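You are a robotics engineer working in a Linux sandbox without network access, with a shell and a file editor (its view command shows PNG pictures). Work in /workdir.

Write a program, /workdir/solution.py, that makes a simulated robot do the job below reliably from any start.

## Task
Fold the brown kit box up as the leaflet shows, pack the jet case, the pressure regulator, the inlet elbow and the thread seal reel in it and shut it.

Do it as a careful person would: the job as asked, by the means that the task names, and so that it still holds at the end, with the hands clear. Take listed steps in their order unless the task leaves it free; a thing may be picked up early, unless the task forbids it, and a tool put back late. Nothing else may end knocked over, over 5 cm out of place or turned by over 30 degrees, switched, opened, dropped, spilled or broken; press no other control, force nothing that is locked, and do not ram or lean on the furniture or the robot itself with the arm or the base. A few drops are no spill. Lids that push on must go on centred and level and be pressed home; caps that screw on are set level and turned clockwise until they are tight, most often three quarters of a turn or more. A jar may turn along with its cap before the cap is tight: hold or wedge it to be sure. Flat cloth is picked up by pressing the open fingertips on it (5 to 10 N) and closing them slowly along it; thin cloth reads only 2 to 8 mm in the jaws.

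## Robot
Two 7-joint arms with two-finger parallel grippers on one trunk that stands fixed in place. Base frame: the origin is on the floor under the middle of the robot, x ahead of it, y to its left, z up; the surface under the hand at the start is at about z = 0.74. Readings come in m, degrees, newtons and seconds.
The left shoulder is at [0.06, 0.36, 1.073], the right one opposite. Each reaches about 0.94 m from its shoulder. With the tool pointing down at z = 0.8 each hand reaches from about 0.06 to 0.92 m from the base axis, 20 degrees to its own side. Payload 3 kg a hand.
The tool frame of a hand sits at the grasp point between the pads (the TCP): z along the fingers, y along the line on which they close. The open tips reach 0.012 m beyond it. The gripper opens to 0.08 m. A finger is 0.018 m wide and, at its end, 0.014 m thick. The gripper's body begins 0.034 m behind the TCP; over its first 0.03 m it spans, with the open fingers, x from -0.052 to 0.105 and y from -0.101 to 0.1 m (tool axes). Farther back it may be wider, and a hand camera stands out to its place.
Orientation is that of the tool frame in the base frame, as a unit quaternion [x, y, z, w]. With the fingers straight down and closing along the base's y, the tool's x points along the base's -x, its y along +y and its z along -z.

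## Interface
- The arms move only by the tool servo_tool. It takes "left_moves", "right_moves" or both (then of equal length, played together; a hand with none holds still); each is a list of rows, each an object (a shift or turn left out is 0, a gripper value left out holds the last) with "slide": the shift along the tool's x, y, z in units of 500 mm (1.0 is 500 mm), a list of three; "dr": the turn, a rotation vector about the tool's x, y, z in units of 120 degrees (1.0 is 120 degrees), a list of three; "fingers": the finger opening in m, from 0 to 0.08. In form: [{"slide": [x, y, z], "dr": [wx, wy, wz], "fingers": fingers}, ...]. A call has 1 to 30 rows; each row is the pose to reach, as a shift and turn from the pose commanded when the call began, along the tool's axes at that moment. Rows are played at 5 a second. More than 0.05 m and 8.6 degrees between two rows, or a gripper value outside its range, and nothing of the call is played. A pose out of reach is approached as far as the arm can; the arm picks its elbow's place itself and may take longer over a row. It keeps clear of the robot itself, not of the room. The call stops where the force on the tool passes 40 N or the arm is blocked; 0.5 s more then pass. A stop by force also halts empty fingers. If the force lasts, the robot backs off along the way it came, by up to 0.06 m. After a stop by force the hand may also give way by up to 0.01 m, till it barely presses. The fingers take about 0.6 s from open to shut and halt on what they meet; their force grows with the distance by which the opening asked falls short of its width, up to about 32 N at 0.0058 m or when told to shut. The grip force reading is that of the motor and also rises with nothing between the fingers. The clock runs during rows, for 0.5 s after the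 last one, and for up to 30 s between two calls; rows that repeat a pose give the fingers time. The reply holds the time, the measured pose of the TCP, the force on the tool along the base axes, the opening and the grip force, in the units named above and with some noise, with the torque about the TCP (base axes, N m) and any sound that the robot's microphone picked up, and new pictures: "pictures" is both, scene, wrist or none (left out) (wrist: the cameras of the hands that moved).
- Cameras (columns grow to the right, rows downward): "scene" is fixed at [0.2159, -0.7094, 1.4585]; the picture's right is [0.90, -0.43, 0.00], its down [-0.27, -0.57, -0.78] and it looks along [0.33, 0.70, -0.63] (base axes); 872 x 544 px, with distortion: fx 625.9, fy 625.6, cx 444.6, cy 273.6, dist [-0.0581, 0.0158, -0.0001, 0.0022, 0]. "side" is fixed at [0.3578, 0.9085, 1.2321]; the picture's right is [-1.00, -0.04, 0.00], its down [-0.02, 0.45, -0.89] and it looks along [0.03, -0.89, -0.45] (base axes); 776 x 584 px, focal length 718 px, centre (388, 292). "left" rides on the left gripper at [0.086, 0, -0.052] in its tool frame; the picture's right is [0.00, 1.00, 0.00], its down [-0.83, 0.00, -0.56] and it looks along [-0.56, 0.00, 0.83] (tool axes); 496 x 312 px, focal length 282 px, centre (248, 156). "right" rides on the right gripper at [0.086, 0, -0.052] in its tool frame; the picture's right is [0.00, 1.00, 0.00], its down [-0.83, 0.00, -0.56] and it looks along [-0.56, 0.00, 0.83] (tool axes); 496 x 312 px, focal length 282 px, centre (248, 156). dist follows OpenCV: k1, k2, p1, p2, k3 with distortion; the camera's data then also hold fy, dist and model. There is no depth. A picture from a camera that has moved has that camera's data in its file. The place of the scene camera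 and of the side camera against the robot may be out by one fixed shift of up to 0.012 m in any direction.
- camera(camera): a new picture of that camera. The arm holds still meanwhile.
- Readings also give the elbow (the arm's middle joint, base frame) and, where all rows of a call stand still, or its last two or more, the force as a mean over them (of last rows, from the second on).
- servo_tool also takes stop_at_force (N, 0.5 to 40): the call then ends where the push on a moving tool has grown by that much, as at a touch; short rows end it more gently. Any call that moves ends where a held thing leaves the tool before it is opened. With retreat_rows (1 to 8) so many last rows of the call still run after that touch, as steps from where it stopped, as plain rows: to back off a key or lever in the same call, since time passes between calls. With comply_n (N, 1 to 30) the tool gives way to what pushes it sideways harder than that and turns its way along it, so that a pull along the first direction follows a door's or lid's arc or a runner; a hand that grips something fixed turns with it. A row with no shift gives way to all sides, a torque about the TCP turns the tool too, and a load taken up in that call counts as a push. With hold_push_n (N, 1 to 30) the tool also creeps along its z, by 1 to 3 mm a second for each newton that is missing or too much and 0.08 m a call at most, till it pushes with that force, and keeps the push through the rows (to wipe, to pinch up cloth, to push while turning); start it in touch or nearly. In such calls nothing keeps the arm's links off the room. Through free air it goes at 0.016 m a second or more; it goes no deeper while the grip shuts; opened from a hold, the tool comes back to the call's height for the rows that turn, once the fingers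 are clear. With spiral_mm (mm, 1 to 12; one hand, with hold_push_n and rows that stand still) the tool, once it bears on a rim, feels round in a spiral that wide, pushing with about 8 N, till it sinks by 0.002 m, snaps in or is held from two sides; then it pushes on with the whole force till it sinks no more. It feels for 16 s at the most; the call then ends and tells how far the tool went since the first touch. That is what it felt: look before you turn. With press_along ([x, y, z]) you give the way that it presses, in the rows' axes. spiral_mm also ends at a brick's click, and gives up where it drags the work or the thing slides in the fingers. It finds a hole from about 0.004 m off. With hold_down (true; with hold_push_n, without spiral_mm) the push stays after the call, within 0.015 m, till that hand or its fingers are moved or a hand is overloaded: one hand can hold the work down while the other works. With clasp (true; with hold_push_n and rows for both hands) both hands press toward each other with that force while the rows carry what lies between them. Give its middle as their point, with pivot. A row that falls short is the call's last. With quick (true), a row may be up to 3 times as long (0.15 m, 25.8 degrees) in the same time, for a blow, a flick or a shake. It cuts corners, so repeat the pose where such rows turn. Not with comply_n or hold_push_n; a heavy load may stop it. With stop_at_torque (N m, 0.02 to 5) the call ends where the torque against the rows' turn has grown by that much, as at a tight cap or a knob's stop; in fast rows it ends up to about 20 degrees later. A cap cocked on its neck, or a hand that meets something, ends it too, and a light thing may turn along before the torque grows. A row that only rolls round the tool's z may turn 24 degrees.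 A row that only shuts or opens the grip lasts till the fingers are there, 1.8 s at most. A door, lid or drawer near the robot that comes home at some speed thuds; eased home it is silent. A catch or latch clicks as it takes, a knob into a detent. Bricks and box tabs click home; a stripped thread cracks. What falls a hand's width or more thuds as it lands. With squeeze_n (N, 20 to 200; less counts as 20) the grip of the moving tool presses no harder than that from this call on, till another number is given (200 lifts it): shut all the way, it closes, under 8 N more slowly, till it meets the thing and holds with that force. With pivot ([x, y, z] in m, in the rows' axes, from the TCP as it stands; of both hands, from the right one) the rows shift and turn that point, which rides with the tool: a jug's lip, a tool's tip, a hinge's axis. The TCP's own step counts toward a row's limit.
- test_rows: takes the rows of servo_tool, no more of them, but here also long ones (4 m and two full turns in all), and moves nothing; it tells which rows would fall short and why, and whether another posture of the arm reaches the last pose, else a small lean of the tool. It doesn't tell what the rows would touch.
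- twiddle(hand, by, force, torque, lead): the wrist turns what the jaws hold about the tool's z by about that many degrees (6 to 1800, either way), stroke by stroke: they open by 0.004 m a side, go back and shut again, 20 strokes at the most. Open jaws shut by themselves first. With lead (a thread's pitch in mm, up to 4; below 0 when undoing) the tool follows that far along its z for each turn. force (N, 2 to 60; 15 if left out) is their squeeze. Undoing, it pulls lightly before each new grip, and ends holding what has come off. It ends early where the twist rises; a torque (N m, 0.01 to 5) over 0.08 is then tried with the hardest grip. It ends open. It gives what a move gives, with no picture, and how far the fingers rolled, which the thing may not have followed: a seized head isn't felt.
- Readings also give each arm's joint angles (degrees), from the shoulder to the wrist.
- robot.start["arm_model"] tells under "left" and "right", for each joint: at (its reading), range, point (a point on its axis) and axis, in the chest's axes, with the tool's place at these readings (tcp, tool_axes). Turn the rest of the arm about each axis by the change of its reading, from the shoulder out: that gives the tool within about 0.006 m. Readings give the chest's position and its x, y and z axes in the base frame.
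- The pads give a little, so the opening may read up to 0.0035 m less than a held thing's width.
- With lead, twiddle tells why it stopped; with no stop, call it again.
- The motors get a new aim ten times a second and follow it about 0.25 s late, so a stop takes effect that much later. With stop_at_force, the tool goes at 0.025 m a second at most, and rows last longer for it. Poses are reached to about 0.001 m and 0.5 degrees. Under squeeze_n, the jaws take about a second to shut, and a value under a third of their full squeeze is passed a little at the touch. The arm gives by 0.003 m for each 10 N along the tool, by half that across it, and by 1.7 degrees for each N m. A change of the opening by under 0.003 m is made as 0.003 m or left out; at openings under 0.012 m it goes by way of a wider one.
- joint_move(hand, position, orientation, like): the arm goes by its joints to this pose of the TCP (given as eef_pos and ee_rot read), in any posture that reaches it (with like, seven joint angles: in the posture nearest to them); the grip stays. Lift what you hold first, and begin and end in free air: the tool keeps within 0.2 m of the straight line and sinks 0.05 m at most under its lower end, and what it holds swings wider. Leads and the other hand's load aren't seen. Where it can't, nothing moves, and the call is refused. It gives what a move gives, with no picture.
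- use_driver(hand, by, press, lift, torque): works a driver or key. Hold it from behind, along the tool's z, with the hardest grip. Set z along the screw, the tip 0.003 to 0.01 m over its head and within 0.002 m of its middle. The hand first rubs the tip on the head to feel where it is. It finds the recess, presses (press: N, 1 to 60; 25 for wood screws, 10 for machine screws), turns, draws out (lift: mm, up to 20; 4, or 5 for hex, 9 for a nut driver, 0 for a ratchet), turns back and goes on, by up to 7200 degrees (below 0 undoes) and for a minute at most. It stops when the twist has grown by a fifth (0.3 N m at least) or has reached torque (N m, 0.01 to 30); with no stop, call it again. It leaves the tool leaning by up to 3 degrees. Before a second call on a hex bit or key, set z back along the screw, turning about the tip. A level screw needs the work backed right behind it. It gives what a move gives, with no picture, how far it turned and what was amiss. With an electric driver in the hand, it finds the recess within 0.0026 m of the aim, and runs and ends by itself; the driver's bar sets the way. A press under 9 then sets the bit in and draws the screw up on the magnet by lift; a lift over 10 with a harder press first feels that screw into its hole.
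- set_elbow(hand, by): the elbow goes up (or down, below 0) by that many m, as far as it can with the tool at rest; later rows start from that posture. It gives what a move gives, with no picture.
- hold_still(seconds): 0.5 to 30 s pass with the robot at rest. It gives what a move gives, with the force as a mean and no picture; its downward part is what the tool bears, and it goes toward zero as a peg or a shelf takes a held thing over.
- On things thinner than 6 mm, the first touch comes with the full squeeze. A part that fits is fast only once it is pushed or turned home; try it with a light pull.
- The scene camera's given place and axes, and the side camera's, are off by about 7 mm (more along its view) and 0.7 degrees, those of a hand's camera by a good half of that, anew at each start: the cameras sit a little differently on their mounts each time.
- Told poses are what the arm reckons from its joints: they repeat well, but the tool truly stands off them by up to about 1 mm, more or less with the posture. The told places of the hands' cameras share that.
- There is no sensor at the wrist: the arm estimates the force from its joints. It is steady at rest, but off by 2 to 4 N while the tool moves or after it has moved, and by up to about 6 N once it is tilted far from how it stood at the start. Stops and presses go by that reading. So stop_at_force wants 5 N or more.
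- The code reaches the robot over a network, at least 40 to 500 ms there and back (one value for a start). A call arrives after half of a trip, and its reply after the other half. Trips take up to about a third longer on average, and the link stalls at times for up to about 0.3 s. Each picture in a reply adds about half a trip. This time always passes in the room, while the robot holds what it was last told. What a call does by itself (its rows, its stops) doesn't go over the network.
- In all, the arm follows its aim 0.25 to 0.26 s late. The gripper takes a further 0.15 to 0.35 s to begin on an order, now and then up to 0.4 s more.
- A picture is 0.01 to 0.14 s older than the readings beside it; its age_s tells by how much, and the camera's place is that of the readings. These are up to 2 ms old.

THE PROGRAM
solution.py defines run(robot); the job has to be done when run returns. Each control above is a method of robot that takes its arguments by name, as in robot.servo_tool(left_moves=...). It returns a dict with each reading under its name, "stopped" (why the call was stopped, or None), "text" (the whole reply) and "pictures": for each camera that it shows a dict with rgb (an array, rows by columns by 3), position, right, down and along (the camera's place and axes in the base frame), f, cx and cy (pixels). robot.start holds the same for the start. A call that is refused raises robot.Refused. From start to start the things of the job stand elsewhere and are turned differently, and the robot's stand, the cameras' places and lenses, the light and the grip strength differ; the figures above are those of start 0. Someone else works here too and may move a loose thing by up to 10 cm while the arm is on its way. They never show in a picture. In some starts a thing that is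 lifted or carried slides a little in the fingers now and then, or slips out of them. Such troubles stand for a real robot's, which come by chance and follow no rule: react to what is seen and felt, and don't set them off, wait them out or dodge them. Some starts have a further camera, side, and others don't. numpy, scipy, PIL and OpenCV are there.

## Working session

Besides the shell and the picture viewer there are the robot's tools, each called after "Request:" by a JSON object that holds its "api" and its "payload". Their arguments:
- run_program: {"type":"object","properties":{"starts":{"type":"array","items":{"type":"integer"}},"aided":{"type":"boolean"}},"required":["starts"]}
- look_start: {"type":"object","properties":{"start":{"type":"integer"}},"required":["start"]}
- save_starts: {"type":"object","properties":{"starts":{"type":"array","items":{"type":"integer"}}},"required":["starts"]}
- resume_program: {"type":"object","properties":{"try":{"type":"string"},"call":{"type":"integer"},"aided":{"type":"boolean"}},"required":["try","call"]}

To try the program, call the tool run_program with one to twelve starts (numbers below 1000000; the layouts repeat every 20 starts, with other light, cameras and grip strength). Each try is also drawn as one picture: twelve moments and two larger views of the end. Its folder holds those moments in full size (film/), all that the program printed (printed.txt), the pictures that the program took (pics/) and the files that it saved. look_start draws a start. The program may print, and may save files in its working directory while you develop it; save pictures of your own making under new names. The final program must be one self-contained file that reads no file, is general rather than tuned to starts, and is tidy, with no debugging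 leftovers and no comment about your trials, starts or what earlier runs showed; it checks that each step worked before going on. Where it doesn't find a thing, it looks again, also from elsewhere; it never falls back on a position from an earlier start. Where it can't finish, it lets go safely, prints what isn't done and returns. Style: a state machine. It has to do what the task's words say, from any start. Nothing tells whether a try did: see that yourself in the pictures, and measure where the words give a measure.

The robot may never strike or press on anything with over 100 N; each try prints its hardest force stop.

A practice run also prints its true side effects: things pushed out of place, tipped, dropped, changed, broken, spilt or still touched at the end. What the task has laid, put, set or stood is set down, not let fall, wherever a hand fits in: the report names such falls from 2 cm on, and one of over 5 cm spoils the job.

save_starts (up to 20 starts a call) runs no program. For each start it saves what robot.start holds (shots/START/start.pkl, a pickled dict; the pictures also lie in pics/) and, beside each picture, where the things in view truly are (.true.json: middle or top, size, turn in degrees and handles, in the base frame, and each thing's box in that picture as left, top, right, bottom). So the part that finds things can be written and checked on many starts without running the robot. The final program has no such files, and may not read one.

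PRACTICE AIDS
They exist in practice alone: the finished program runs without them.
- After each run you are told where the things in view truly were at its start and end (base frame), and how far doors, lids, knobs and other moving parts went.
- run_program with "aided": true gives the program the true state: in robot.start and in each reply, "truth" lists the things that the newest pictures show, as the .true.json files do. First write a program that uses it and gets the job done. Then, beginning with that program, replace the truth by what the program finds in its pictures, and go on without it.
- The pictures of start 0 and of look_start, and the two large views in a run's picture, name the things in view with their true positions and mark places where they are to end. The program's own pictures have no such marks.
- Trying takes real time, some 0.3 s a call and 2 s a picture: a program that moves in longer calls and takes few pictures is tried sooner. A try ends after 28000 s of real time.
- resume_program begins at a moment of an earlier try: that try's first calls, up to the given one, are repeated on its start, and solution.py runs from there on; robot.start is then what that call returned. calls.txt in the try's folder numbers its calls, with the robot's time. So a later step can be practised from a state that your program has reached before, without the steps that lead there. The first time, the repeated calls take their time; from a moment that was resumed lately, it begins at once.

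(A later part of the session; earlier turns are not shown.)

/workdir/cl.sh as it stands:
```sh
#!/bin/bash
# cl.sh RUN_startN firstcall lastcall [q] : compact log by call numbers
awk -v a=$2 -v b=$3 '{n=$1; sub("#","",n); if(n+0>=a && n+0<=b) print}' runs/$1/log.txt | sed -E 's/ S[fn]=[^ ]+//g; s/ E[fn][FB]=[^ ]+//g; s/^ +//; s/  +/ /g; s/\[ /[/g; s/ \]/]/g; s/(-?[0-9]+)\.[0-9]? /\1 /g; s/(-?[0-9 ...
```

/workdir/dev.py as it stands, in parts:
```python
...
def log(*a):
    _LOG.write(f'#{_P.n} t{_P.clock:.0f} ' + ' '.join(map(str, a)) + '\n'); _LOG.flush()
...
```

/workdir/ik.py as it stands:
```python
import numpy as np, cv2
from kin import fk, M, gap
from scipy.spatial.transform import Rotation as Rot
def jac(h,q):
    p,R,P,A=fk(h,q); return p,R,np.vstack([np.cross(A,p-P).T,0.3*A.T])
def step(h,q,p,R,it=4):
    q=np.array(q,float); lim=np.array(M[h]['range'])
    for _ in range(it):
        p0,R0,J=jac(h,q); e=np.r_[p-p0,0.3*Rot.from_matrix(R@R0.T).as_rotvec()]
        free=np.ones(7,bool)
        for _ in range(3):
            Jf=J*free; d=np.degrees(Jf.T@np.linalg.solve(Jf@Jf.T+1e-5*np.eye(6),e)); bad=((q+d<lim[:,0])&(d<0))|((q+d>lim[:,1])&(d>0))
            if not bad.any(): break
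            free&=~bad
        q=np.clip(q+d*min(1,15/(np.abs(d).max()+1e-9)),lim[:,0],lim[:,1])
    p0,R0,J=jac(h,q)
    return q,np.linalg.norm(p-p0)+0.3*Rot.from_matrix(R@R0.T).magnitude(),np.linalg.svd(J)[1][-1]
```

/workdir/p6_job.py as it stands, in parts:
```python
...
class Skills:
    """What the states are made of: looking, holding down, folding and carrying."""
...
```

Request:
{"api": "resume_program", "payload": {"try": "076_start32", "call": 201, "aided": true}}

```text
start 32: the program ran to its end; ended at 535 s after 83 calls; force stops 0; side effects: none; picture: runs/084_start32/film.png
truly, at the start (base frame, m): brown kit box middle [0.515, -0.04, 0.741], turned 21.0 degrees; jet case middle [0.528, -0.348, 0.75], turned -160.0 degrees; brown kit box inside top [0.514, -0.038, 0.742], turned 21.0 degrees; pressure regulator middle [0.638, -0.358, 0.751], turned 165.0 degrees; inlet elbow middle [0.447, 0.483, 0.75], turned -104.0 degrees; thread seal reel middle [0.704, 0.37, 0.749], turned -82.0 degrees; brown kit box right lid wing middle [0.547, 0.192, 0.741], turned to 0.0 degrees (shut 90.0, open 0.0); brown kit box right back ear middle [0.592, 0.099, 0.741], turned to 0.0 degrees (shut 90.0, open 0.0); brown kit box lid middle [0.444, 0.15, 0.741], turned to -0.0 degrees (shut 90.0, open 0.0); brown kit box lid flap middle [0.41, 0.239, 0.741], turned to 0.0 degrees (shut 90.0, open 0.0); brown kit box back wall middle [0.478, 0.057, 0.741], turned to -0.0 degrees (shut 90.0, open 0.0); brown kit box inner wall middle [0.571, -0.189, 0.741], turned to -0.0 degrees (shut 90.0, open 0.0); brown kit box wall top middle [0.561, -0.163, 0.741], turned to -0.0 degrees (shut 90.0, open 0.0); brown kit box front wall middle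 [0.551, -0.137, 0.741], turned to -0.0 degrees (shut 90.0, open 0.0); brown kit box right side middle [0.629, 0.003, 0.741], turned to 0.0 degrees (shut 90.0, open 0.0); brown kit box left front ear middle [0.438, -0.18, 0.741], turned to -0.0 degrees (shut 90.0, open 0.0)
truly, at the end (base frame, m): brown kit box middle [0.539, -0.065, 0.741], turned 1.0 degrees; jet case middle [0.522, -0.402, 0.75], turned 180.0 degrees; brown kit box inside top [0.539, -0.063, 0.743], turned 1.0 degrees; pressure regulator middle [0.637, -0.402, 0.751], turned 179.0 degrees; inlet elbow middle [0.447, 0.483, 0.75], turned -104.0 degrees; thread seal reel middle [0.704, 0.37, 0.749], turned -82.0 degrees; brown kit box back wall middle [0.538, 0.039, 0.741], turned to -0.0 degrees (shut 90.0, open 0.0); brown kit box left back ear middle [0.469, 0.01, 0.766], turned to 89.0 degrees (shut 90.0, open 0.0); brown kit box right back ear middle [0.607, 0.012, 0.766], turned to 89.0 degrees (shut 90.0, open 0.0); brown kit box lid middle [0.537, 0.138, 0.741], turned to 0.0 degrees (shut 90.0, open 0.0); brown kit box left lid wing middle [0.425, 0.14, 0.741], turned to 0.5 degrees (shut 90.0, open 0.0); brown kit box right lid wing middle [0.649, 0.142, 0.741], turned to 0.2 degrees (shut 90.0, open 0.0); brown kit box wall top middle [0.54, -0.14, 0.792], turned to 89.1 degrees (shut 90.0, open 0.0); brown kit box left side middle [0.443, -0.066, 0.767], turned to 89.9 degrees (shut 90.0, open 0.0); brown kit box right side middle [0.635, -0.064, 0.767], turned to 89.8 degrees (shut 90.0, open 0.0); brown kit box left front ear middle [0.473, -0.141, 0.766], turned to 89.6 degrees (shut 90.0, open 0.0)
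truly, parts that move: brown kit box right lid wing turns from 90 (shut) to 0 (open) degrees: 0 at the start, 0 to 0.2 on the way, 0.2 at the end; brown kit box right back ear turns from 90 (shut) to 0 (open) degrees: 0 at the start, 0 to 90.4 on the way, 89 at the end; brown kit box lid turns from 90 (shut) to 0 (open) degrees: -0 at the start, -0.1 to 0.3 on the way, 0 at the end; brown kit box lid flap turns from 90 (shut) to 0 (open) degrees: 0 at the start, 0 to 0.2 on the way, 0.2 at the end; brown kit box back wall turns from 90 (shut) to 0 (open) degrees: -0 at the start, -0.3 to 4.9 on the way, -0 at the end; brown kit box inner wall turns from 90 (shut) to 0 (open) degrees: -0 at the start, -2.4 to 108.8 on the way, 90.1 at the end; brown kit box wall top turns from 90 (shut) to 0 (open) degrees: -0 at the start, -0 to 98.1 on the way, 89.1 at the end; brown kit box front wall turns from 90 (shut) to 0 (open) degrees: -0 at the start, -0 to 90.5 on the way, 89.4 at the end
locking the front wall: test
stopped by harness ['roll_over']
```

```bash
cd /workdir; W=150 N=200 ./cl.sh 084_start32 210 400 | grep -E "=|STATE|TROUBLE|txt" | head -60
```

```text
#211 fit n168 sh0.001 (0.538,-0.061,0.8) err(-0.5,-1.1,-0.2) tilt0 front=6 top=43 inner=-2/-1
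#214 s r [-0 -141 36] F[-0 3 1] w2 IW=6 WT=50 FW=8
#215 s r [-0 -102 85] F[-0 -2 0] w2 B[0.538, -0.06, 0.746]1 IW=-2 BW=3 WT=35 FW=55 LFE=86 RFE=86
#216 s r [0 -101 85] F[-1 0 -0] w50 IW=1 WT=42 FW=33 LFE=84
#217 s r [-59 -130 180] F[-0 0 0] w0 B[0.538, -0.061, 0.741]1 BW=-0
#218 fit n167 sh0.000 (0.538,-0.062,0.8) err(-0.2,-1.2,-0.2) tilt0 front=26 top=42 inner=-2/1
#218 STATE roll_over
#219 s r [0 -194 49] F[1 -0 0] w59 FW=24 RFE=84
#220 s r [-0 -61 51] F[-0 -1 3] w52 WT=84 IW=8 FW=90 LFE=93 RFE=93
#221 s l [-1 126 25] F[-2 -0 -2] w79 WT=86 LFE=91
#222 s r [0 -70 21] F[1 -1 4] w24 B[0.539, -0.065, 0.741]1 IW=61 WT=98 RFE=90
#223 s r [-0 -71 20] F[0 -0 5] w21 IW=67 WT=95
#224 s r [-0 -72 21] F[-0 -1 6] w19 IW=78 WT=87
#225 s r [0 -73 21] F[-1 -1 7] w15 IW=93 WT=76
#226 s r [0 -73 21] F[-1 -0 6] w7 B[0.539, -0.061, 0.741]1 IW=106 WT=74
#227 s r [-0 -74 21] F[-0 -0 1] w49 WT=71
#230 TROUBLE roll_over test ['roll_over', '_exp']
#233 txt ['right hand out of reach, approached as far as the arm can: row 1']
#242 fit n1038 sh0.000 (0.538,-0.066,0.1) err(-1.2,-1.1,-0.9) tilt0 front=85/90 top=74/71 inner=-1/106
#242 STATE front_wall
#245 fit n290 sh0.000 (0.538,-0.066,0.4) err(-0.9,-0.6,-0.6) tilt0 front=86/90 top=75/71 inner=0/106
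#250 fit n212 sh0.000 (0.539,-0.066,0.4) err(0.1,-0.8,-0.6) tilt0 front=90 top=88/71 inner=-2
#250 STATE roll_over
#252 s r [-0 -64 35] F[-0 0 2] w34 IW=79 FW=86 WT=64
#254 s r [-0 -71 20] F[0 1 2] w24 IW=86 WT=75
#255 s r [0 -72 20] F[-0 0 0] w18 IW=90 FW=89
#256 s r [0 -73 20] F[-0 0 0] w16 IW=92 WT=78
#257 s r [0 -74 20] F[-1 0 2] w7 IW=109 WT=71
#257 txt ['stopped in row 1 (right hand): the held thing left the tool; the commanded pose is now the measured one']
#258 s l [-1 123 26] F[-4 -1 -4] w79 IW=105
#261 s r [-0 -73 21] F[-0 0 0] w7 B[0.539, -0.064, 0.741]1 IW=108
#264 s r [-0 -73 21] F[-3 -1 9] w7 WT=74
#265 s r [0 -73 20] F[-4 -2 12] w7 IW=101 WT=80
#266 s r [0 -73 19] F[-4 0 15] w7 IW=97 WT=84
#266 txt ['heard: click, click']
#277 s r [0 -73 18] F[-4 -1 18] w10 IW=91 WT=88
#284 fit n205 sh0.000 (0.538,-0.066,0.3) err(-0.5,-1.0,-0.7) tilt0 front=90 top=90/89 inner=90
#284 STATE back_wall
```

```bash
cd /workdir && cat > x6.py <<'EOF'

_ce = Skills.catch_edge
def _ce2(self, hand, finger, u, z, push):
    o = _ce(self, hand, finger, u, z, push)
    if push == 8 and int(self.mounts['left'][3] * 1e6) % 3 == 0 and not getattr(self, 'forced', 0):
        self.forced = 1; log('FORCED straight'); return o - 0.003
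    return o
Skills.catch_edge = _ce2
EOF
python3 build.py extra=x6.py max=5 && python3 mock.py 3 2>&1 | tail -5
```

```text
  File "solution.py", line 1698, in _ce2
  [Previous line repeated 988 more times]
RecursionError: maximum recursion depth exceeded

time 67.80000000000001 pics 17
```

```bash
cd /workdir && grep -n "_ce\b" mock.py dev.py | head; sed -i 's/_ce2/_cek2/g; s/\b_ce\b/_cek/g' x6.py; python3 build.py extra=x6.py max=5 && python3 mock.py 3 2>&1 | tail -5
```

```text
mock.py:56:_ce=Skills.catch_edge
mock.py:58:    r=_ce(self,hand,finger,u,z,push)
#0 t0 STATE survey;#6 t4 STATE calibrate;#18 t16 STATE clear;#29 t34 STATE clear;#39 t49 STATE clear;#39 t49 STATE near_side;#67 t99 STATE shift;#77 t119 STATE shift;#80 t122 STATE far_side;#108 t170 STATE ears;#157 t273 STATE ears;#162 t281 STATE front_wall;#181 t314 STATE roll_over;#239 t385 TROUBLE roll_over the tabs have not clicked home ['roll_over'];#249 t398 STATE front_wall;#257 t414 STATE roll_over;#315 t487 TROUBLE roll_over the tabs have not clicked home ['roll_over'];#325 t500 STATE front_wall;#333 t515 STATE roll_over;#391 t588 STATE back_wall;#437 t676 STATE wings;#487 t761 STATE flap;#525 t832 STATE pack;#536 t852 STATE pack;#549 t876 STATE pack;#562 t902 STATE pack;#574 t923 STATE pack;#576 t925 STATE raise_lid;#615 t994 STATE shut;#625 t1022 STATE verify;locking the front wall: the tabs have not clicked home
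locking the front wall: the tabs have not clicked home
The box is folded, packed and shut.
time 1027.1000000000015 pics 84
```

Request:
{"api": "run_program", "payload": {"starts": [55,56,21,22,24,25,28,30,34,40,43,51], "aided": true}}

```text
start 55: the program ran to its end; ended at 1111 s after 558 calls; force stops 0; side effects: none; picture: runs/085_start55/film.png
truly, at the start (base frame, m): brown kit box middle [0.543, -0.072, 0.741], turned -7.0 degrees; jet case middle [0.657, -0.434, 0.75], turned 100.0 degrees; brown kit box inside top [0.543, -0.07, 0.742], turned -7.0 degrees; pressure regulator middle [0.645, -0.342, 0.751], turned -18.0 degrees; inlet elbow middle [0.392, 0.084, 0.75], turned 145.0 degrees; thread seal reel middle [0.749, 0.295, 0.749], turned -157.0 degrees; brown kit box inner wall middle [0.524, -0.23, 0.741], turned to -0.0 degrees (shut 90.0, open 0.0); brown kit box wall top middle [0.527, -0.203, 0.741], turned to -0.0 degrees (shut 90.0, open 0.0); brown kit box left front ear middle [0.41, -0.161, 0.741], turned to -0.0 degrees (shut 90.0, open 0.0); brown kit box front wall middle [0.53, -0.175, 0.741], turned to -0.0 degrees (shut 90.0, open 0.0); brown kit box lid flap middle [0.578, 0.223, 0.741], turned to 0.0 degrees (shut 90.0, open 0.0); brown kit box lid middle [0.567, 0.129, 0.741], turned to 0.0 degrees (shut 90.0, open 0.0); brown kit box right lid wing middle [0.678, 0.119, 0.741], turned to 0.0 degrees (shut 90.0, open 0.0); brown kit box right front ear middle [0.651, -0.19, 0.741], turned to -0.0 degrees (shut 90.0, open 0.0); brown kit box left lid wing middle [0.456, 0.146, 0.741], turned to 0.0 degrees (shut 90.0, open 0.0); brown kit box back wall middle [0.555, 0.031, 0.741], turned to -0.0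 degrees (shut 90.0, open 0.0)
truly, at the end (base frame, m): brown kit box middle [0.531, -0.056, 0.741], turned 1.0 degrees; jet case middle [0.484, -0.079, 0.752], turned 1.0 degrees; brown kit box inside top [0.531, -0.055, 0.742], turned 1.0 degrees; pressure regulator middle [0.574, -0.078, 0.753], turned 1.0 degrees; inlet elbow middle [0.491, -0.021, 0.753], turned 92.0 degrees; thread seal reel middle [0.566, -0.018, 0.751], turned 144.0 degrees; brown kit box wall top middle [0.533, -0.132, 0.792], turned to 90.8 degrees (shut 90.0, open 0.0); brown kit box left front ear middle [0.465, -0.133, 0.767], turned to 89.6 degrees (shut 90.0, open 0.0); brown kit box front wall middle [0.533, -0.135, 0.767], turned to 89.4 degrees (shut 90.0, open 0.0); brown kit box inner wall middle [0.532, -0.128, 0.767], turned to 88.3 degrees (shut 90.0, open 0.0); brown kit box lid flap middle [0.532, -0.124, 0.77], turned to 87.0 degrees (shut 90.0, open 0.0); brown kit box right front ear middle [0.6, -0.13, 0.767], turned to 89.6 degrees (shut 90.0, open 0.0); brown kit box lid middle [0.531, -0.05, 0.791], turned to 92.8 degrees (shut 90.0, open 0.0)
truly, parts that move: brown kit box inner wall turns from 90 (shut) to 0 (open) degrees: -0 at the start, -0 to 100.5 on the way, 88.3 at the end; brown kit box wall top turns from 90 (shut) to 0 (open) degrees: -0 at the start, -0 to 98.1 on the way, 90.8 at the end; brown kit box left front ear turns from 90 (shut) to 0 (open) degrees: -0 at the start, -53.5 to 156.6 on the way, 89.6 at the end; brown kit box front wall turns from 90 (shut) to 0 (open) degrees: -0 at the start, -0.2 to 90.1 on the way, 89.4 at the end; brown kit box lid flap turns from 90 (shut) to 0 (open) degrees: 0 at the start, -0.2 to 106.7 on the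 way, 87 at the end; brown kit box lid turns from 90 (shut) to 0 (open) degrees: 0 at the start, -4.5 to 92.8 on the way, 92.8 at the end; brown kit box right lid wing turns from 90 (shut) to 0 (open) degrees: 0 at the start, 0 to 169.9 on the way, 96.9 at the end; brown kit box right front ear turns from 90 (shut) to 0 (open) degrees: -0 at the start, -51 to 155.7 on the way, 89.6 at the end
packing: stopped in row 15 (right hand): the held thing left the tool; the commanded pose is now the measured one
packing: stopped in row 6 (right hand): the held thing left the tool; the commanded pose is now the measured one
The lid does not stay shut.
The box is folded, packed and shut.

start 56: the program ran to its end; ended at 1380 s after 760 calls; force stops 0; side effects: none; picture: runs/085_start56/film.png
truly, at the start (base frame, m): brown kit box middle [0.467, -0.168, 0.741], turned 25.0 degrees; jet case middle [0.713, -0.358, 0.75], turned 146.0 degrees; brown kit box inside top [0.466, -0.167, 0.742], turned 25.0 degrees; pressure regulator middle [0.499, -0.486, 0.751], turned -175.0 degrees; inlet elbow middle [0.413, 0.229, 0.75], turned -116.0 degrees; thread seal reel middle [0.628, 0.341, 0.749], turned -111.0 degrees; brown kit box right lid wing middle [0.483, 0.066, 0.741], turned to 0.0 degrees (shut 90.0, open 0.0); brown kit box right back ear middle [0.534, -0.024, 0.741], turned to 0.0 degrees (shut 90.0, open 0.0); brown kit box inner wall middle [0.533, -0.313, 0.741], turned to -0.0 degrees (shut 90.0, open 0.0); brown kit box wall top middle [0.522, -0.288, 0.741], turned to -0.0 degrees (shut 90.0, open 0.0); brown kit box lid middle [0.382, 0.016, 0.741], turned to -0.0 degrees (shut 90.0, open 0.0); brown kit box front wall middle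 [0.51, -0.262, 0.741], turned to -0.0 degrees (shut 90.0, open 0.0); brown kit box right side middle [0.577, -0.117, 0.741], turned to 0.0 degrees (shut 90.0, open 0.0); brown kit box back wall middle [0.424, -0.074, 0.741], turned to -0.0 degrees (shut 90.0, open 0.0); brown kit box left front ear middle [0.4, -0.314, 0.741], turned to -0.0 degrees (shut 90.0, open 0.0); leaflet middle [0.815, 0.005, 0.873], turned -87.0 degrees
truly, at the end (base frame, m): brown kit box middle [0.501, -0.06, 0.741], turned 1.0 degrees; jet case middle [0.458, -0.084, 0.752], turned -179.0 degrees; brown kit box inside top [0.501, -0.059, 0.742], turned 1.0 degrees; pressure regulator middle [0.546, -0.081, 0.753], turned -180.0 degrees; inlet elbow middle [0.46, -0.024, 0.753], turned -177.0 degrees; thread seal reel middle [0.537, -0.022, 0.751], turned -133.0 degrees; brown kit box wall top middle [0.503, -0.136, 0.792], turned to 90.7 degrees (shut 90.0, open 0.0); brown kit box front wall middle [0.503, -0.139, 0.767], turned to 89.4 degrees (shut 90.0, open 0.0); brown kit box left front ear middle [0.435, -0.137, 0.767], turned to 89.6 degrees (shut 90.0, open 0.0); brown kit box inner wall middle [0.503, -0.132, 0.767], turned to 88.5 degrees (shut 90.0, open 0.0); brown kit box lid flap middle [0.502, -0.129, 0.767], turned to 86.2 degrees (shut 90.0, open 0.0); brown kit box right front ear middle [0.57, -0.134, 0.767], turned to 89.6 degrees (shut 90.0, open 0.0); brown kit box lid middle [0.501, -0.054, 0.79], turned to 93.6 degrees (shut 90.0, open 0.0)
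truly, parts that move: brown kit box right lid wing turns from 90 (shut) to 0 (open) degrees: 0 at the start, 0 to 172 on the way, 98 at the end; brown kit box right back ear turns from 90 (shut) to 0 (open) degrees: 0 at the start, -51.7 to 156 on the way, 89.5 at the end; brown kit box inner wall turns from 90 (shut) to 0 (open) degrees: -0 at the start, -0 to 108.8 on the way, 88.5 at the end; brown kit box wall top turns from 90 (shut) to 0 (open) degrees: -0 at the start, -0 to 97.9 on the way, 90.7 at the end; brown kit box lid turns from 90 (shut) to 0 (open) degrees: -0 at the start, -4.1 to 93.6 on the way, 93.6 at the end; brown kit box front wall turns from 90 (shut) to 0 (open) degrees: -0 at the start, -0.2 to 89.9 on the way, 89.4 at the end; brown kit box right side turns from 90 (shut) to 0 (open) degrees: 0 at the start, 0 to 157.5 on the way, 89.8 at the end; brown kit box back wall turns from 90 (shut) to 0 (open) degrees: -0 at the start, -1.8 to 90.5 on the way, 87.7 at the end
the front wall: the front wall does not come up
the front wall: the front wall does not come up
the front wall: the front wall does not come up
packing: stopped in row 13 (right hand): the held thing left the tool; the commanded pose is now the measured one
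packing: stopped in row 6 (right hand): the held thing left the tool; the commanded pose is now the measured one
The box is folded, packed and shut.

start 21: the program ran to its end; ended at 949 s after 506 calls; force stops 0; side effects: none; picture: runs/085_start21/film.png
truly, at the start (base frame, m): brown kit box middle [0.457, -0.109, 0.741], turned 25.0 degrees; jet case middle [0.373, -0.407, 0.75], turned 147.0 degrees; brown kit box inside top [0.456, -0.107, 0.742], turned 25.0 degrees; pressure regulator middle [0.473, -0.433, 0.751], turned -29.0 degrees; inlet elbow middle [0.452, 0.286, 0.75], turned -82.0 degrees; thread seal reel middle [0.605, 0.2, 0.749], turned -133.0 degrees; brown kit box right lid wing middle [0.472, 0.125, 0.741], turned to 0.0 degrees (shut 90.0, open 0.0); brown kit box right back ear middle [0.524, 0.036, 0.741], turned to 0.0 degrees (shut 90.0, open 0.0); brown kit box lid middle [0.372, 0.075, 0.741], turned to -0.0 degrees (shut 90.0, open 0.0); brown kit box right side middle [0.567, -0.058, 0.741], turned to 0.0 degrees (shut 90.0, open 0.0); brown kit box back wall middle [0.413, -0.015, 0.741], turned to -0.0 degrees (shut 90.0, open 0.0); leaflet middle [0.782, -0.008, 0.873], turned -90.0 degrees; brown kit box inner wall middle [0.523, -0.253, 0.741], turned to -0.0 degrees (shut 90.0, open 0.0); brown kit box lid flap middle [0.332, 0.161, 0.741], turned to 0.0 degrees (shut 90.0, open 0.0); brown kit box wall top middle [0.512, -0.228, 0.741], turned to -0.0 degrees (shut 90.0, open 0.0); brown kit box front wall middle [0.5, -0.203, 0.741], turned to -0.0 degrees (shut 90.0, open 0.0)
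truly, at the end (base frame, m): brown kit box middle [0.47, -0.059, 0.741], turned 1.0 degrees; jet case middle [0.425, -0.082, 0.752], turned -180.0 degrees; brown kit box inside top [0.47, -0.058, 0.742], turned 1.0 degrees; pressure regulator middle [0.514, -0.079, 0.753], turned 1.0 degrees; inlet elbow middle [0.429, -0.021, 0.753], turned -178.0 degrees; thread seal reel middle [0.506, -0.02, 0.751], turned -161.0 degrees; brown kit box wall top middle [0.471, -0.135, 0.792], turned to 89.3 degrees (shut 90.0, open 0.0); brown kit box front wall middle [0.471, -0.137, 0.767], turned to 89.4 degrees (shut 90.0, open 0.0); brown kit box inner wall middle [0.471, -0.131, 0.767], turned to 89.8 degrees (shut 90.0, open 0.0); brown kit box lid flap middle [0.471, -0.127, 0.77], turned to 87.2 degrees (shut 90.0, open 0.0); brown kit box right front ear middle [0.538, -0.133, 0.766], turned to 89.6 degrees (shut 90.0, open 0.0); brown kit box left front ear middle [0.404, -0.135, 0.767], turned to 89.6 degrees (shut 90.0, open 0.0); brown kit box lid middle [0.47, -0.053, 0.792], turned to 92.5 degrees (shut 90.0, open 0.0)
truly, parts that move: brown kit box right lid wing turns from 90 (shut) to 0 (open) degrees: 0 at the start, 0 to 170.4 on the way, 96.6 at the end; brown kit box right back ear turns from 90 (shut) to 0 (open) degrees: 0 at the start, -55.1 to 155.7 on the way, 89.5 at the end; brown kit box lid turns from 90 (shut) to 0 (open) degrees: -0 at the start, -4.4 to 92.5 on the way, 92.5 at the end; brown kit box right side turns from 90 (shut) to 0 (open) degrees: 0 at the start, 0 to 158.4 on the way, 90.2 at the end; brown kit box back wall turns from 90 (shut) to 0 (open) degrees: -0 at the start, -0.8 to 90.5 on the way, 87.6 at the end; brown kit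 box inner wall turns from 90 (shut) to 0 (open) degrees: -0 at the start, -0 to 107.4 on the way, 89.8 at the end; brown kit box lid flap turns from 90 (shut) to 0 (open) degrees: 0 at the start, -0.2 to 106.9 on the way, 87.2 at the end; brown kit box wall top turns from 90 (shut) to 0 (open) degrees: -0 at the start, -0 to 98.1 on the way, 89.3 at the end
The box is folded, packed and shut.

start 22: the program ran to its end; ended at 913 s after 508 calls; force stops 0; side effects: none; picture: runs/085_start22/film.png
truly, at the start (base frame, m): brown kit box middle [0.559, -0.165, 0.741], turned -7.0 degrees; jet case middle [0.438, -0.383, 0.75], turned 7.0 degrees; brown kit box inside top [0.559, -0.164, 0.742], turned -7.0 degrees; pressure regulator middle [0.588, -0.544, 0.751], turned 115.0 degrees; inlet elbow middle [0.442, 0.221, 0.75], turned -62.0 degrees; thread seal reel middle [0.591, 0.226, 0.749], turned -168.0 degrees; brown kit box lid flap middle [0.594, 0.13, 0.741], turned to 0.0 degrees (shut 90.0, open 0.0); brown kit box lid middle [0.582, 0.036, 0.741], turned to 0.0 degrees (shut 90.0, open 0.0); brown kit box right lid wing middle [0.694, 0.026, 0.741], turned to 0.0 degrees (shut 90.0, open 0.0); brown kit box left lid wing middle [0.472, 0.052, 0.741], turned to 0.0 degrees (shut 90.0, open 0.0); brown kit box inner wall middle [0.54, -0.323, 0.741], turned to -0.0 degrees (shut 90.0, open 0.0); brown kit box wall top middle [0.543, -0.296, 0.741], turned to -0.0 degrees (shut 90.0, open 0.0); brown kit box front wall middle [0.546, -0.268, 0.741], turned to -0.0 degrees (shut 90.0, open 0.0); brown kit box back wall middle [0.571, -0.062, 0.741], turned to -0.0 degrees (shut 90.0, open 0.0); brown kit box left front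 ear middle [0.426, -0.255, 0.741], turned to -0.0 degrees (shut 90.0, open 0.0); brown kit box right back ear middle [0.691, -0.077, 0.741], turned to 0.0 degrees (shut 90.0, open 0.0)
truly, at the end (base frame, m): brown kit box middle [0.541, -0.058, 0.741], turned 0.0 degrees; jet case middle [0.494, -0.079, 0.752], turned -1.0 degrees; brown kit box inside top [0.541, -0.056, 0.742], turned 0.0 degrees; pressure regulator middle [0.583, -0.077, 0.753], turned 0.0 degrees; inlet elbow middle [0.501, -0.024, 0.753], turned -92.0 degrees; thread seal reel middle [0.577, -0.022, 0.751], turned 162.0 degrees; brown kit box wall top middle [0.541, -0.133, 0.792], turned to 91.5 degrees (shut 90.0, open 0.0); brown kit box left front ear middle [0.474, -0.133, 0.767], turned to 89.6 degrees (shut 90.0, open 0.0); brown kit box front wall middle [0.541, -0.136, 0.767], turned to 89.4 degrees (shut 90.0, open 0.0); brown kit box lid flap middle [0.541, -0.126, 0.775], turned to 88.8 degrees (shut 90.0, open 0.0); brown kit box inner wall middle [0.541, -0.13, 0.767], turned to 87.7 degrees (shut 90.0, open 0.0); brown kit box right front ear middle [0.608, -0.133, 0.766], turned to 89.6 degrees (shut 90.0, open 0.0); brown kit box lid middle [0.541, -0.051, 0.794], turned to 90.6 degrees (shut 90.0, open 0.0)
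truly, parts that move: brown kit box lid flap turns from 90 (shut) to 0 (open) degrees: 0 at the start, -0.2 to 105.9 on the way, 88.8 at the end; brown kit box lid turns from 90 (shut) to 0 (open) degrees: 0 at the start, -4.2 to 90.6 on the way, 90.6 at the end; brown kit box right lid wing turns from 90 (shut) to 0 (open) degrees: 0 at the start, 0 to 168.1 on the way, 94.9 at the end; brown kit box left lid wing turns from 90 (shut) to 0 (open) degrees: 0 at the start, 0 to 170.1 on the way, 96 at the end; brown kit box inner wall turns from 90 (shut) to 0 (open) degrees: -0 at the start, -0 to 103.5 on the way, 87.7 at the end; brown kit box wall top turns from 90 (shut) to 0 (open) degrees: -0 at the start, -0 to 98.3 on the way, 91.5 at the end; brown kit box front wall turns from 90 (shut) to 0 (open) degrees: -0 at the start, -0.2 to 90.2 on the way, 89.4 at the end; brown kit box back wall turns from 90 (shut) to 0 (open) degrees: -0 at the start, -1 to 90.5 on the way, 87.5 at the end
The box is folded, packed and shut.

start 24: the program ran to its end; ended at 984 s after 529 calls; force stops 1, the hardest at 40 N; side effects: none; picture: runs/085_start24/film.png
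truly, at the start (base frame, m): brown kit box middle [0.463, -0.148, 0.741], turned 12.0 degrees; jet case middle [0.46, -0.501, 0.75], turned 100.0 degrees; brown kit box inside top [0.462, -0.146, 0.742], turned 12.0 degrees; pressure regulator middle [0.597, -0.509, 0.751], turned -10.0 degrees; inlet elbow middle [0.523, 0.218, 0.75], turned 110.0 degrees; thread seal reel middle [0.634, 0.121, 0.749], turned 136.0 degrees; brown kit box right lid wing middle [0.528, 0.077, 0.741], turned to 0.0 degrees (shut 90.0, open 0.0); brown kit box right back ear middle [0.559, -0.021, 0.741], turned to 0.0 degrees (shut 90.0, open 0.0); brown kit box inner wall middle [0.497, -0.303, 0.741], turned to -0.0 degrees (shut 90.0, open 0.0); brown kit box lid middle [0.419, 0.05, 0.741], turned to 0.0 degrees (shut 90.0, open 0.0); brown kit box wall top middle [0.491, -0.276, 0.741], turned to -0.0 degrees (shut 90.0, open 0.0); brown kit box lid flap middle [0.399, 0.143, 0.741], turned to 0.0 degrees (shut 90.0, open 0.0); brown kit box front wall middle [0.485, -0.249, 0.741], turned to -0.0 degrees (shut 90.0, open 0.0); brown kit box right side middle [0.581, -0.122, 0.741], turned to 0.0 degrees (shut 90.0, open 0.0); brown kit box back wall middle [0.44, -0.047, 0.741], turned to -0.0 degrees (shut 90.0, open 0.0); brown kit box right front ear middle [0.604, -0.224, 0.741], turned to -0.0 degrees (shut 90.0, open 0.0)
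truly, at the end (base frame, m): brown kit box middle [0.518, -0.05, 0.741], turned 1.0 degrees; jet case middle [0.472, -0.073, 0.752], turned 0.0 degrees; brown kit box inside top [0.518, -0.048, 0.742], turned 1.0 degrees; pressure regulator middle [0.561, -0.073, 0.753], turned 0.0 degrees; inlet elbow middle [0.478, -0.016, 0.753], turned 1.0 degrees; thread seal reel middle [0.555, -0.014, 0.751], turned 106.0 degrees; brown kit box wall top middle [0.519, -0.125, 0.792], turned to 89.8 degrees (shut 90.0, open 0.0); brown kit box front wall middle [0.519, -0.128, 0.767], turned to 89.4 degrees (shut 90.0, open 0.0); brown kit box left front ear middle [0.452, -0.126, 0.767], turned to 89.6 degrees (shut 90.0, open 0.0); brown kit box lid flap middle [0.519, -0.118, 0.772], turned to 87.7 degrees (shut 90.0, open 0.0); brown kit box inner wall middle [0.519, -0.122, 0.767], turned to 89.4 degrees (shut 90.0, open 0.0); brown kit box right front ear middle [0.586, -0.125, 0.767], turned to 89.6 degrees (shut 90.0, open 0.0)
truly, parts that move: brown kit box right lid wing turns from 90 (shut) to 0 (open) degrees: 0 at the start, 0 to 169.4 on the way, 95.6 at the end; brown kit box right back ear turns from 90 (shut) to 0 (open) degrees: 0 at the start, -45.9 to 155.6 on the way, 89.4 at the end; brown kit box inner wall turns from 90 (shut) to 0 (open) degrees: -0 at the start, -0 to 108.1 on the way, 89.4 at the end; brown kit box lid turns from 90 (shut) to 0 (open) degrees: 0 at the start, -4.1 to 92 on the way, 92 at the end; brown kit box wall top turns from 90 (shut) to 0 (open) degrees: -0 at the start, -0 to 97.8 on the way, 89.8 at the end; brown kit box lid flap turns from 90 (shut) to 0 (open) degrees: 0 at the start, -0.2 to 105.6 on the way, 87.7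 at the end; brown kit box front wall turns from 90 (shut) to 0 (open) degrees: -0 at the start, -0.2 to 90 on the way, 89.4 at the end; brown kit box right side turns from 90 (shut) to 0 (open) degrees: 0 at the start, 0 to 155.7 on the way, 89.6 at the end
shutting the lid: stopped in row 6 (left hand): the force on the tool passed its limit at 40 N (the readings are from after the stop); the commanded pose is now the measured one
The box is folded, packed and shut.

start 25: the program ran to its end; ended at 1138 s after 651 calls; force stops 2, the hardest at 40 N; side effects: none; picture: runs/085_start25/film.png
truly, at the start (base frame, m): brown kit box middle [0.448, -0.161, 0.741], turned -17.0 degrees; jet case middle [0.675, -0.449, 0.75], turned 84.0 degrees; brown kit box inside top [0.448, -0.16, 0.742], turned -17.0 degrees; pressure regulator middle [0.484, -0.418, 0.751], turned 88.0 degrees; inlet elbow middle [0.373, 0.216, 0.75], turned -85.0 degrees; thread seal reel middle [0.536, 0.203, 0.749], turned -136.0 degrees; brown kit box lid flap middle [0.534, 0.123, 0.741], turned to 0.0 degrees (shut 90.0, open 0.0); brown kit box lid middle [0.507, 0.032, 0.741], turned to 0.0 degrees (shut 90.0, open 0.0); brown kit box right front ear middle [0.533, -0.297, 0.741], turned to -0.0 degrees (shut 90.0, open 0.0); brown kit box left lid wing middle [0.401, 0.068, 0.741], turned to 0.0 degrees (shut 90.0, open 0.0); brown kit box right lid wing middle [0.615, 0.003, 0.741], turned to 0.0 degrees (shut 90.0, open 0.0); brown kit box inner wall middle [0.401, -0.314, 0.741], turned to -0.0 degrees (shut 90.0, open 0.0); brown kit box wall top middle [0.409, -0.287, 0.741], turned to -0.0 degrees (shut 90.0, open 0.0); brown kit box back wall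 middle [0.478, -0.062, 0.741], turned to -0.0 degrees (shut 90.0, open 0.0); brown kit box front wall middle [0.418, -0.26, 0.741], turned to -0.0 degrees (shut 90.0, open 0.0); brown kit box right side middle [0.564, -0.197, 0.741], turned to 0.0 degrees (shut 90.0, open 0.0)
truly, at the end (base frame, m): brown kit box middle [0.499, -0.077, 0.741], turned 1.0 degrees; jet case middle [0.451, -0.1, 0.752], turned 2.0 degrees; brown kit box inside top [0.499, -0.075, 0.742], turned 1.0 degrees; pressure regulator middle [0.543, -0.093, 0.753], turned 0.0 degrees; inlet elbow middle [0.457, -0.043, 0.753], turned -179.0 degrees; thread seal reel middle [0.533, -0.038, 0.751], turned -165.0 degrees; brown kit box wall top middle [0.5, -0.152, 0.792], turned to 92.0 degrees (shut 90.0, open 0.0); brown kit box front wall middle [0.5, -0.155, 0.767], turned to 89.4 degrees (shut 90.0, open 0.0); brown kit box lid flap middle [0.5, -0.145, 0.775], turned to 88.7 degrees (shut 90.0, open 0.0); brown kit box left front ear middle [0.433, -0.153, 0.767], turned to 89.6 degrees (shut 90.0, open 0.0); brown kit box inner wall middle [0.5, -0.149, 0.767], turned to 87.2 degrees (shut 90.0, open 0.0); brown kit box right front ear middle [0.567, -0.151, 0.766], turned to 89.6 degrees (shut 90.0, open 0.0); brown kit box lid middle [0.499, -0.07, 0.794], turned to 90.8 degrees (shut 90.0, open 0.0); brown kit box left lid wing middle [0.409, -0.076, 0.775], turned to 96.4 degrees (shut 90.0, open 0.0); brown kit box left side middle [0.402, -0.079, 0.767], turned to 89.4 degrees (shut 90.0, open 0.0)
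truly, parts that move: brown kit box lid flap turns from 90 (shut) to 0 (open) degrees: 0 at the start, -0.2 to 104.3 on the way, 88.7 at the end; brown kit box lid turns from 90 (shut) to 0 (open) degrees: 0 at the start, -4.5 to 90.8 on the way, 90.8 at the end; brown kit box right front ear turns from 90 (shut) to 0 (open) degrees: -0 at the start, -59.4 to 155.7 on the way, 89.6 at the end; brown kit box left lid wing turns from 90 (shut) to 0 (open) degrees: 0 at the start, 0 to 172 on the way, 96.4 at the end; brown kit box right lid wing turns from 90 (shut) to 0 (open) degrees: 0 at the start, 0 to 170 on the way, 94.5 at the end; brown kit box inner wall turns from 90 (shut) to 0 (open) degrees: -0 at the start, -0 to 104.2 on the way, 87.2 at the end; brown kit box wall top turns from 90 (shut) to 0 (open) degrees: -0 at the start, -0 to 98 on the way, 92 at the end; brown kit box back wall turns from 90 (shut) to 0 (open) degrees: -0 at the start, -1.6 to 90.5 on the way, 87.5 at the end
the front wall: the front wall does not come up
shutting the lid: stopped in row 3 (right hand): the force on the tool passed its limit at 40 N (the readings are from after the stop); the commanded pose is now the measured one
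shutting the lid: stopped in row 15 (left hand): the force on the tool passed its limit at 40 N (the readings are from after the stop); the commanded pose is now the measured one
The box is folded, packed and shut.

start 28: the program ran to its end; ended at 1145 s after 554 calls; force stops 0; side effects: none; picture: runs/085_start28/film.png
truly, at the start (base frame, m): brown kit box middle [0.614, -0.14, 0.741], turned 8.0 degrees; jet case middle [0.697, -0.546, 0.75], turned -36.0 degrees; brown kit box inside top [0.614, -0.138, 0.742], turned 8.0 degrees; pressure regulator middle [0.489, -0.471, 0.751], turned 28.0 degrees; inlet elbow middle [0.569, 0.208, 0.75], turned -142.0 degrees; thread seal reel middle [0.818, 0.146, 0.749], turned 125.0 degrees; brown kit box left lid wing middle [0.474, 0.048, 0.741], turned to 0.0 degrees (shut 90.0, open 0.0); brown kit box lid middle [0.585, 0.061, 0.741], turned to 0.0 degrees (shut 90.0, open 0.0); brown kit box left back ear middle [0.479, -0.055, 0.741], turned to 0.0 degrees (shut 90.0, open 0.0); brown kit box left front ear middle [0.509, -0.261, 0.741], turned to -0.0 degrees (shut 90.0, open 0.0); brown kit box lid flap middle [0.571, 0.154, 0.741], turned to 0.0 degrees (shut 90.0, open 0.0); brown kit box inner wall middle [0.637, -0.297, 0.741], turned to -0.0 degrees (shut 90.0, open 0.0); brown kit box wall top middle [0.633, -0.27, 0.741], turned to -0.0 degrees (shut 90.0, open 0.0); brown kit box back wall middle [0.599, -0.037, 0.741], turned to -0.0 degrees (shut 90.0, open 0.0); brown kit box front wall middle [0.629, -0.242, 0.741], turned to -0.0 degrees (shut 90.0, open 0.0); brown kit box right lid wing middle [0.695, 0.08, 0.741], turned to 0.0 degrees (shut 90.0, open 0.0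)
truly, at the end (base frame, m): brown kit box middle [0.546, -0.059, 0.741], turned 0.0 degrees; jet case middle [0.5, -0.082, 0.752], turned -1.0 degrees; brown kit box inside top [0.546, -0.058, 0.742], turned 0.0 degrees; pressure regulator middle [0.59, -0.081, 0.753], turned 0.0 degrees; inlet elbow middle [0.505, -0.022, 0.753], turned -178.0 degrees; thread seal reel middle [0.583, -0.021, 0.751], turned 65.0 degrees; brown kit box wall top middle [0.547, -0.135, 0.792], turned to 91.1 degrees (shut 90.0, open 0.0); brown kit box left front ear middle [0.48, -0.135, 0.767], turned to 89.6 degrees (shut 90.0, open 0.0); brown kit box front wall middle [0.547, -0.138, 0.767], turned to 89.4 degrees (shut 90.0, open 0.0); brown kit box inner wall middle [0.547, -0.131, 0.767], turned to 88.1 degrees (shut 90.0, open 0.0); brown kit box lid flap middle [0.547, -0.127, 0.77], turned to 87.1 degrees (shut 90.0, open 0.0); brown kit box right front ear middle [0.614, -0.134, 0.766], turned to 89.6 degrees (shut 90.0, open 0.0); brown kit box lid middle [0.546, -0.053, 0.791], turned to 92.7 degrees (shut 90.0, open 0.0)
truly, parts that move: brown kit box left lid wing turns from 90 (shut) to 0 (open) degrees: 0 at the start, -0.3 to 168.3 on the way, 96.9 at the end; brown kit box lid turns from 90 (shut) to 0 (open) degrees: 0 at the start, -4.4 to 92.7 on the way, 92.7 at the end; brown kit box left back ear turns from 90 (shut) to 0 (open) degrees: 0 at the start, -53.5 to 156.2 on the way, 89.5 at the end; brown kit box left front ear turns from 90 (shut) to 0 (open) degrees: -0 at the start, -53.2 to 156.2 on the way, 89.6 at the end; brown kit box lid flap turns from 90 (shut) to 0 (open) degrees: 0 at the start, -0.2 to 109.1 on the way, 87.1 at the end; brown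 kit box inner wall turns from 90 (shut) to 0 (open) degrees: -0 at the start, -1.3 to 107.5 on the way, 88.1 at the end; brown kit box wall top turns from 90 (shut) to 0 (open) degrees: -0 at the start, -0 to 98.1 on the way, 91.1 at the end; brown kit box back wall turns from 90 (shut) to 0 (open) degrees: -0 at the start, -1.4 to 90.5 on the way, 87.6 at the end
the front wall: the front wall does not come up
The box is folded, packed and shut.

start 30: the program ran to its end; ended at 1043 s after 513 calls; force stops 0; side effects: none; picture: runs/085_start30/film.png
truly, at the start (base frame, m): brown kit box middle [0.592, -0.036, 0.741], turned 31.0 degrees; jet case middle [0.696, -0.349, 0.75], turned 170.0 degrees; brown kit box inside top [0.592, -0.034, 0.742], turned 31.0 degrees; pressure regulator middle [0.547, -0.353, 0.751], turned -10.0 degrees; inlet elbow middle [0.49, 0.46, 0.75], turned 79.0 degrees; thread seal reel middle [0.587, 0.353, 0.749], turned -93.0 degrees; brown kit box left front ear middle [0.543, -0.188, 0.741], turned to -0.0 degrees (shut 90.0, open 0.0); brown kit box inner wall middle [0.676, -0.171, 0.741], turned to -0.0 degrees (shut 90.0, open 0.0); brown kit box wall top middle [0.661, -0.148, 0.741], turned to -0.0 degrees (shut 90.0, open 0.0); brown kit box front wall middle [0.646, -0.124, 0.741], turned to -0.0 degrees (shut 90.0, open 0.0); brown kit box left side middle [0.489, -0.099, 0.741], turned to 0.0 degrees (shut 90.0, open 0.0); brown kit box right lid wing middle [0.58, 0.198, 0.741], turned to 0.0 degrees (shut 90.0, open 0.0); brown kit box right front ear middle [0.751, -0.061, 0.741], turned to -0.0 degrees (shut 90.0, open 0.0); brown kit box right back ear middle [0.642, 0.115, 0.741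], turned to 0.0 degrees (shut 90.0, open 0.0); brown kit box left back ear middle [0.435, -0.011, 0.741], turned to 0.0 degrees (shut 90.0, open 0.0); brown kit box lid middle [0.487, 0.137, 0.741], turned to 0.0 degrees (shut 90.0, open 0.0)
truly, at the end (base frame, m): brown kit box middle [0.538, -0.055, 0.741], turned 1.0 degrees; jet case middle [0.494, -0.077, 0.752], turned -180.0 degrees; brown kit box inside top [0.538, -0.054, 0.742], turned 1.0 degrees; pressure regulator middle [0.582, -0.076, 0.753], turned 1.0 degrees; inlet elbow middle [0.499, -0.018, 0.753], turned 0.0 degrees; thread seal reel middle [0.575, -0.016, 0.751], turned -125.0 degrees; brown kit box wall top middle [0.539, -0.131, 0.792], turned to 89.4 degrees (shut 90.0, open 0.0); brown kit box left front ear middle [0.472, -0.131, 0.766], turned to 89.6 degrees (shut 90.0, open 0.0); brown kit box front wall middle [0.539, -0.134, 0.767], turned to 89.4 degrees (shut 90.0, open 0.0); brown kit box inner wall middle [0.539, -0.128, 0.767], turned to 89.8 degrees (shut 90.0, open 0.0); brown kit box lid flap middle [0.539, -0.124, 0.77], turned to 87.0 degrees (shut 90.0, open 0.0); brown kit box right front ear middle [0.606, -0.13, 0.766], turned to 89.6 degrees (shut 90.0, open 0.0)
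truly, parts that move: brown kit box left front ear turns from 90 (shut) to 0 (open) degrees: -0 at the start, -66.1 to 155.7 on the way, 89.6 at the end; brown kit box inner wall turns from 90 (shut) to 0 (open) degrees: -0 at the start, -0 to 108.7 on the way, 89.8 at the end; brown kit box wall top turns from 90 (shut) to 0 (open) degrees: -0 at the start, -0 to 98 on the way, 89.4 at the end; brown kit box front wall turns from 90 (shut) to 0 (open) degrees: -0 at the start, -0.2 to 90.2 on the way, 89.4 at the end; brown kit box left side turns from 90 (shut) to 0 (open) degrees: 0 at the start, 0 to 161.7 on the way, 89.8 at the end; brown kit box right lid wing turns from 90 (shut) to 0 (open) degrees: 0 at the start, 0 to 169.3 on the way, 97 at the end; brown kit box right front ear turns from 90 (shut) to 0 (open) degrees: -0 at the start, -58.6 to 156.1 on the way, 89.6 at the end; brown kit box right back ear turns from 90 (shut) to 0 (open) degrees: 0 at the start, -59 to 155.5 on the way, 89.5 at the end
making room: stopped in row 1 (right hand): the held thing left the tool; the commanded pose is now the measured one
The box is folded, packed and shut.

start 34: the program ran to its end; ended at 1006 s after 493 calls; force stops 0; side effects: none; picture: runs/085_start34/film.png
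truly, at the start (base frame, m): brown kit box middle [0.578, -0.192, 0.741], turned 19.0 degrees; jet case middle [0.452, -0.441, 0.75], turned 110.0 degrees; brown kit box inside top [0.577, -0.19, 0.742], turned 19.0 degrees; pressure regulator middle [0.715, -0.462, 0.751], turned 143.0 degrees; inlet elbow middle [0.508, 0.286, 0.75], turned 84.0 degrees; thread seal reel middle [0.57, 0.185, 0.749], turned 36.0 degrees; brown kit box lid flap middle [0.48, 0.089, 0.741], turned to 0.0 degrees (shut 90.0, open 0.0); brown kit box left lid wing middle [0.405, -0.034, 0.741], turned to 0.0 degrees (shut 90.0, open 0.0); brown kit box lid middle [0.511, 0.0, 0.741], turned to 0.0 degrees (shut 90.0, open 0.0); brown kit box left front ear middle [0.497, -0.33, 0.741], turned to -0.0 degrees (shut 90.0, open 0.0); brown kit box left side middle [0.463, -0.232, 0.741], turned to 0.0 degrees (shut 90.0, open 0.0); brown kit box left back ear middle [0.429, -0.134, 0.741], turned to 0.0 degrees (shut 90.0, open 0.0); brown kit box back wall middle [0.544, -0.094, 0.741], turned to -0.0 degrees (shut 90.0, open 0.0); brown kit box right lid wing middle [0.616, 0.039, 0.741], turned to 0.0 degrees (shut 90.0, open 0.0); brown kit box front wall middle [0.612, -0.29, 0.741], turned to -0.0 degrees (shut 90.0, open 0.0); brown kit box wall top middle [0.621, -0.316, 0.741], turned to -0.0 degrees (shut 90.0, open 0.0)
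truly, at the end (base frame, m): brown kit box middle [0.534, -0.057, 0.741], turned 1.0 degrees; jet case middle [0.489, -0.08, 0.752], turned 0.0 degrees; brown kit box inside top [0.534, -0.056, 0.742], turned 1.0 degrees; pressure regulator middle [0.575, -0.078, 0.753], turned 180.0 degrees; inlet elbow middle [0.493, -0.02, 0.753], turned 0.0 degrees; thread seal reel middle [0.569, -0.019, 0.751], turned 7.0 degrees; brown kit box wall top middle [0.534, -0.133, 0.792], turned to 90.6 degrees (shut 90.0, open 0.0); brown kit box left front ear middle [0.467, -0.133, 0.766], turned to 89.6 degrees (shut 90.0, open 0.0); brown kit box front wall middle [0.534, -0.136, 0.767], turned to 89.4 degrees (shut 90.0, open 0.0); brown kit box lid flap middle [0.534, -0.125, 0.772], turned to 87.9 degrees (shut 90.0, open 0.0); brown kit box inner wall middle [0.534, -0.129, 0.767], turned to 88.6 degrees (shut 90.0, open 0.0); brown kit box right front ear middle [0.601, -0.132, 0.766], turned to 89.6 degrees (shut 90.0, open 0.0); brown kit box lid middle [0.533, -0.051, 0.793], turned to 91.7 degrees (shut 90.0, open 0.0)
truly, parts that move: brown kit box lid flap turns from 90 (shut) to 0 (open) degrees: 0 at the start, -0.2 to 109.9 on the way, 87.9 at the end; brown kit box left lid wing turns from 90 (shut) to 0 (open) degrees: 0 at the start, 0 to 168.6 on the way, 96.6 at the end; brown kit box lid turns from 90 (shut) to 0 (open) degrees: 0 at the start, -4.3 to 91.7 on the way, 91.7 at the end; brown kit box left front ear turns from 90 (shut) to 0 (open) degrees: -0 at the start, -58.8 to 155.7 on the way, 89.6 at the end; brown kit box left side turns from 90 (shut) to 0 (open) degrees: 0 at the start, 0 to 159.4 on the way, 90 at the end; brown kit box left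 back ear turns from 90 (shut) to 0 (open) degrees: 0 at the start, -59.2 to 155.5 on the way, 89.5 at the end; brown kit box back wall turns from 90 (shut) to 0 (open) degrees: -0 at the start, -1.8 to 90.5 on the way, 87.5 at the end; brown kit box right lid wing turns from 90 (shut) to 0 (open) degrees: 0 at the start, 0 to 170.5 on the way, 97.9 at the end
The box is folded, packed and shut.

start 40: the program ran to its end; ended at 1037 s after 520 calls; force stops 0; side effects: none; picture: runs/085_start40/film.png
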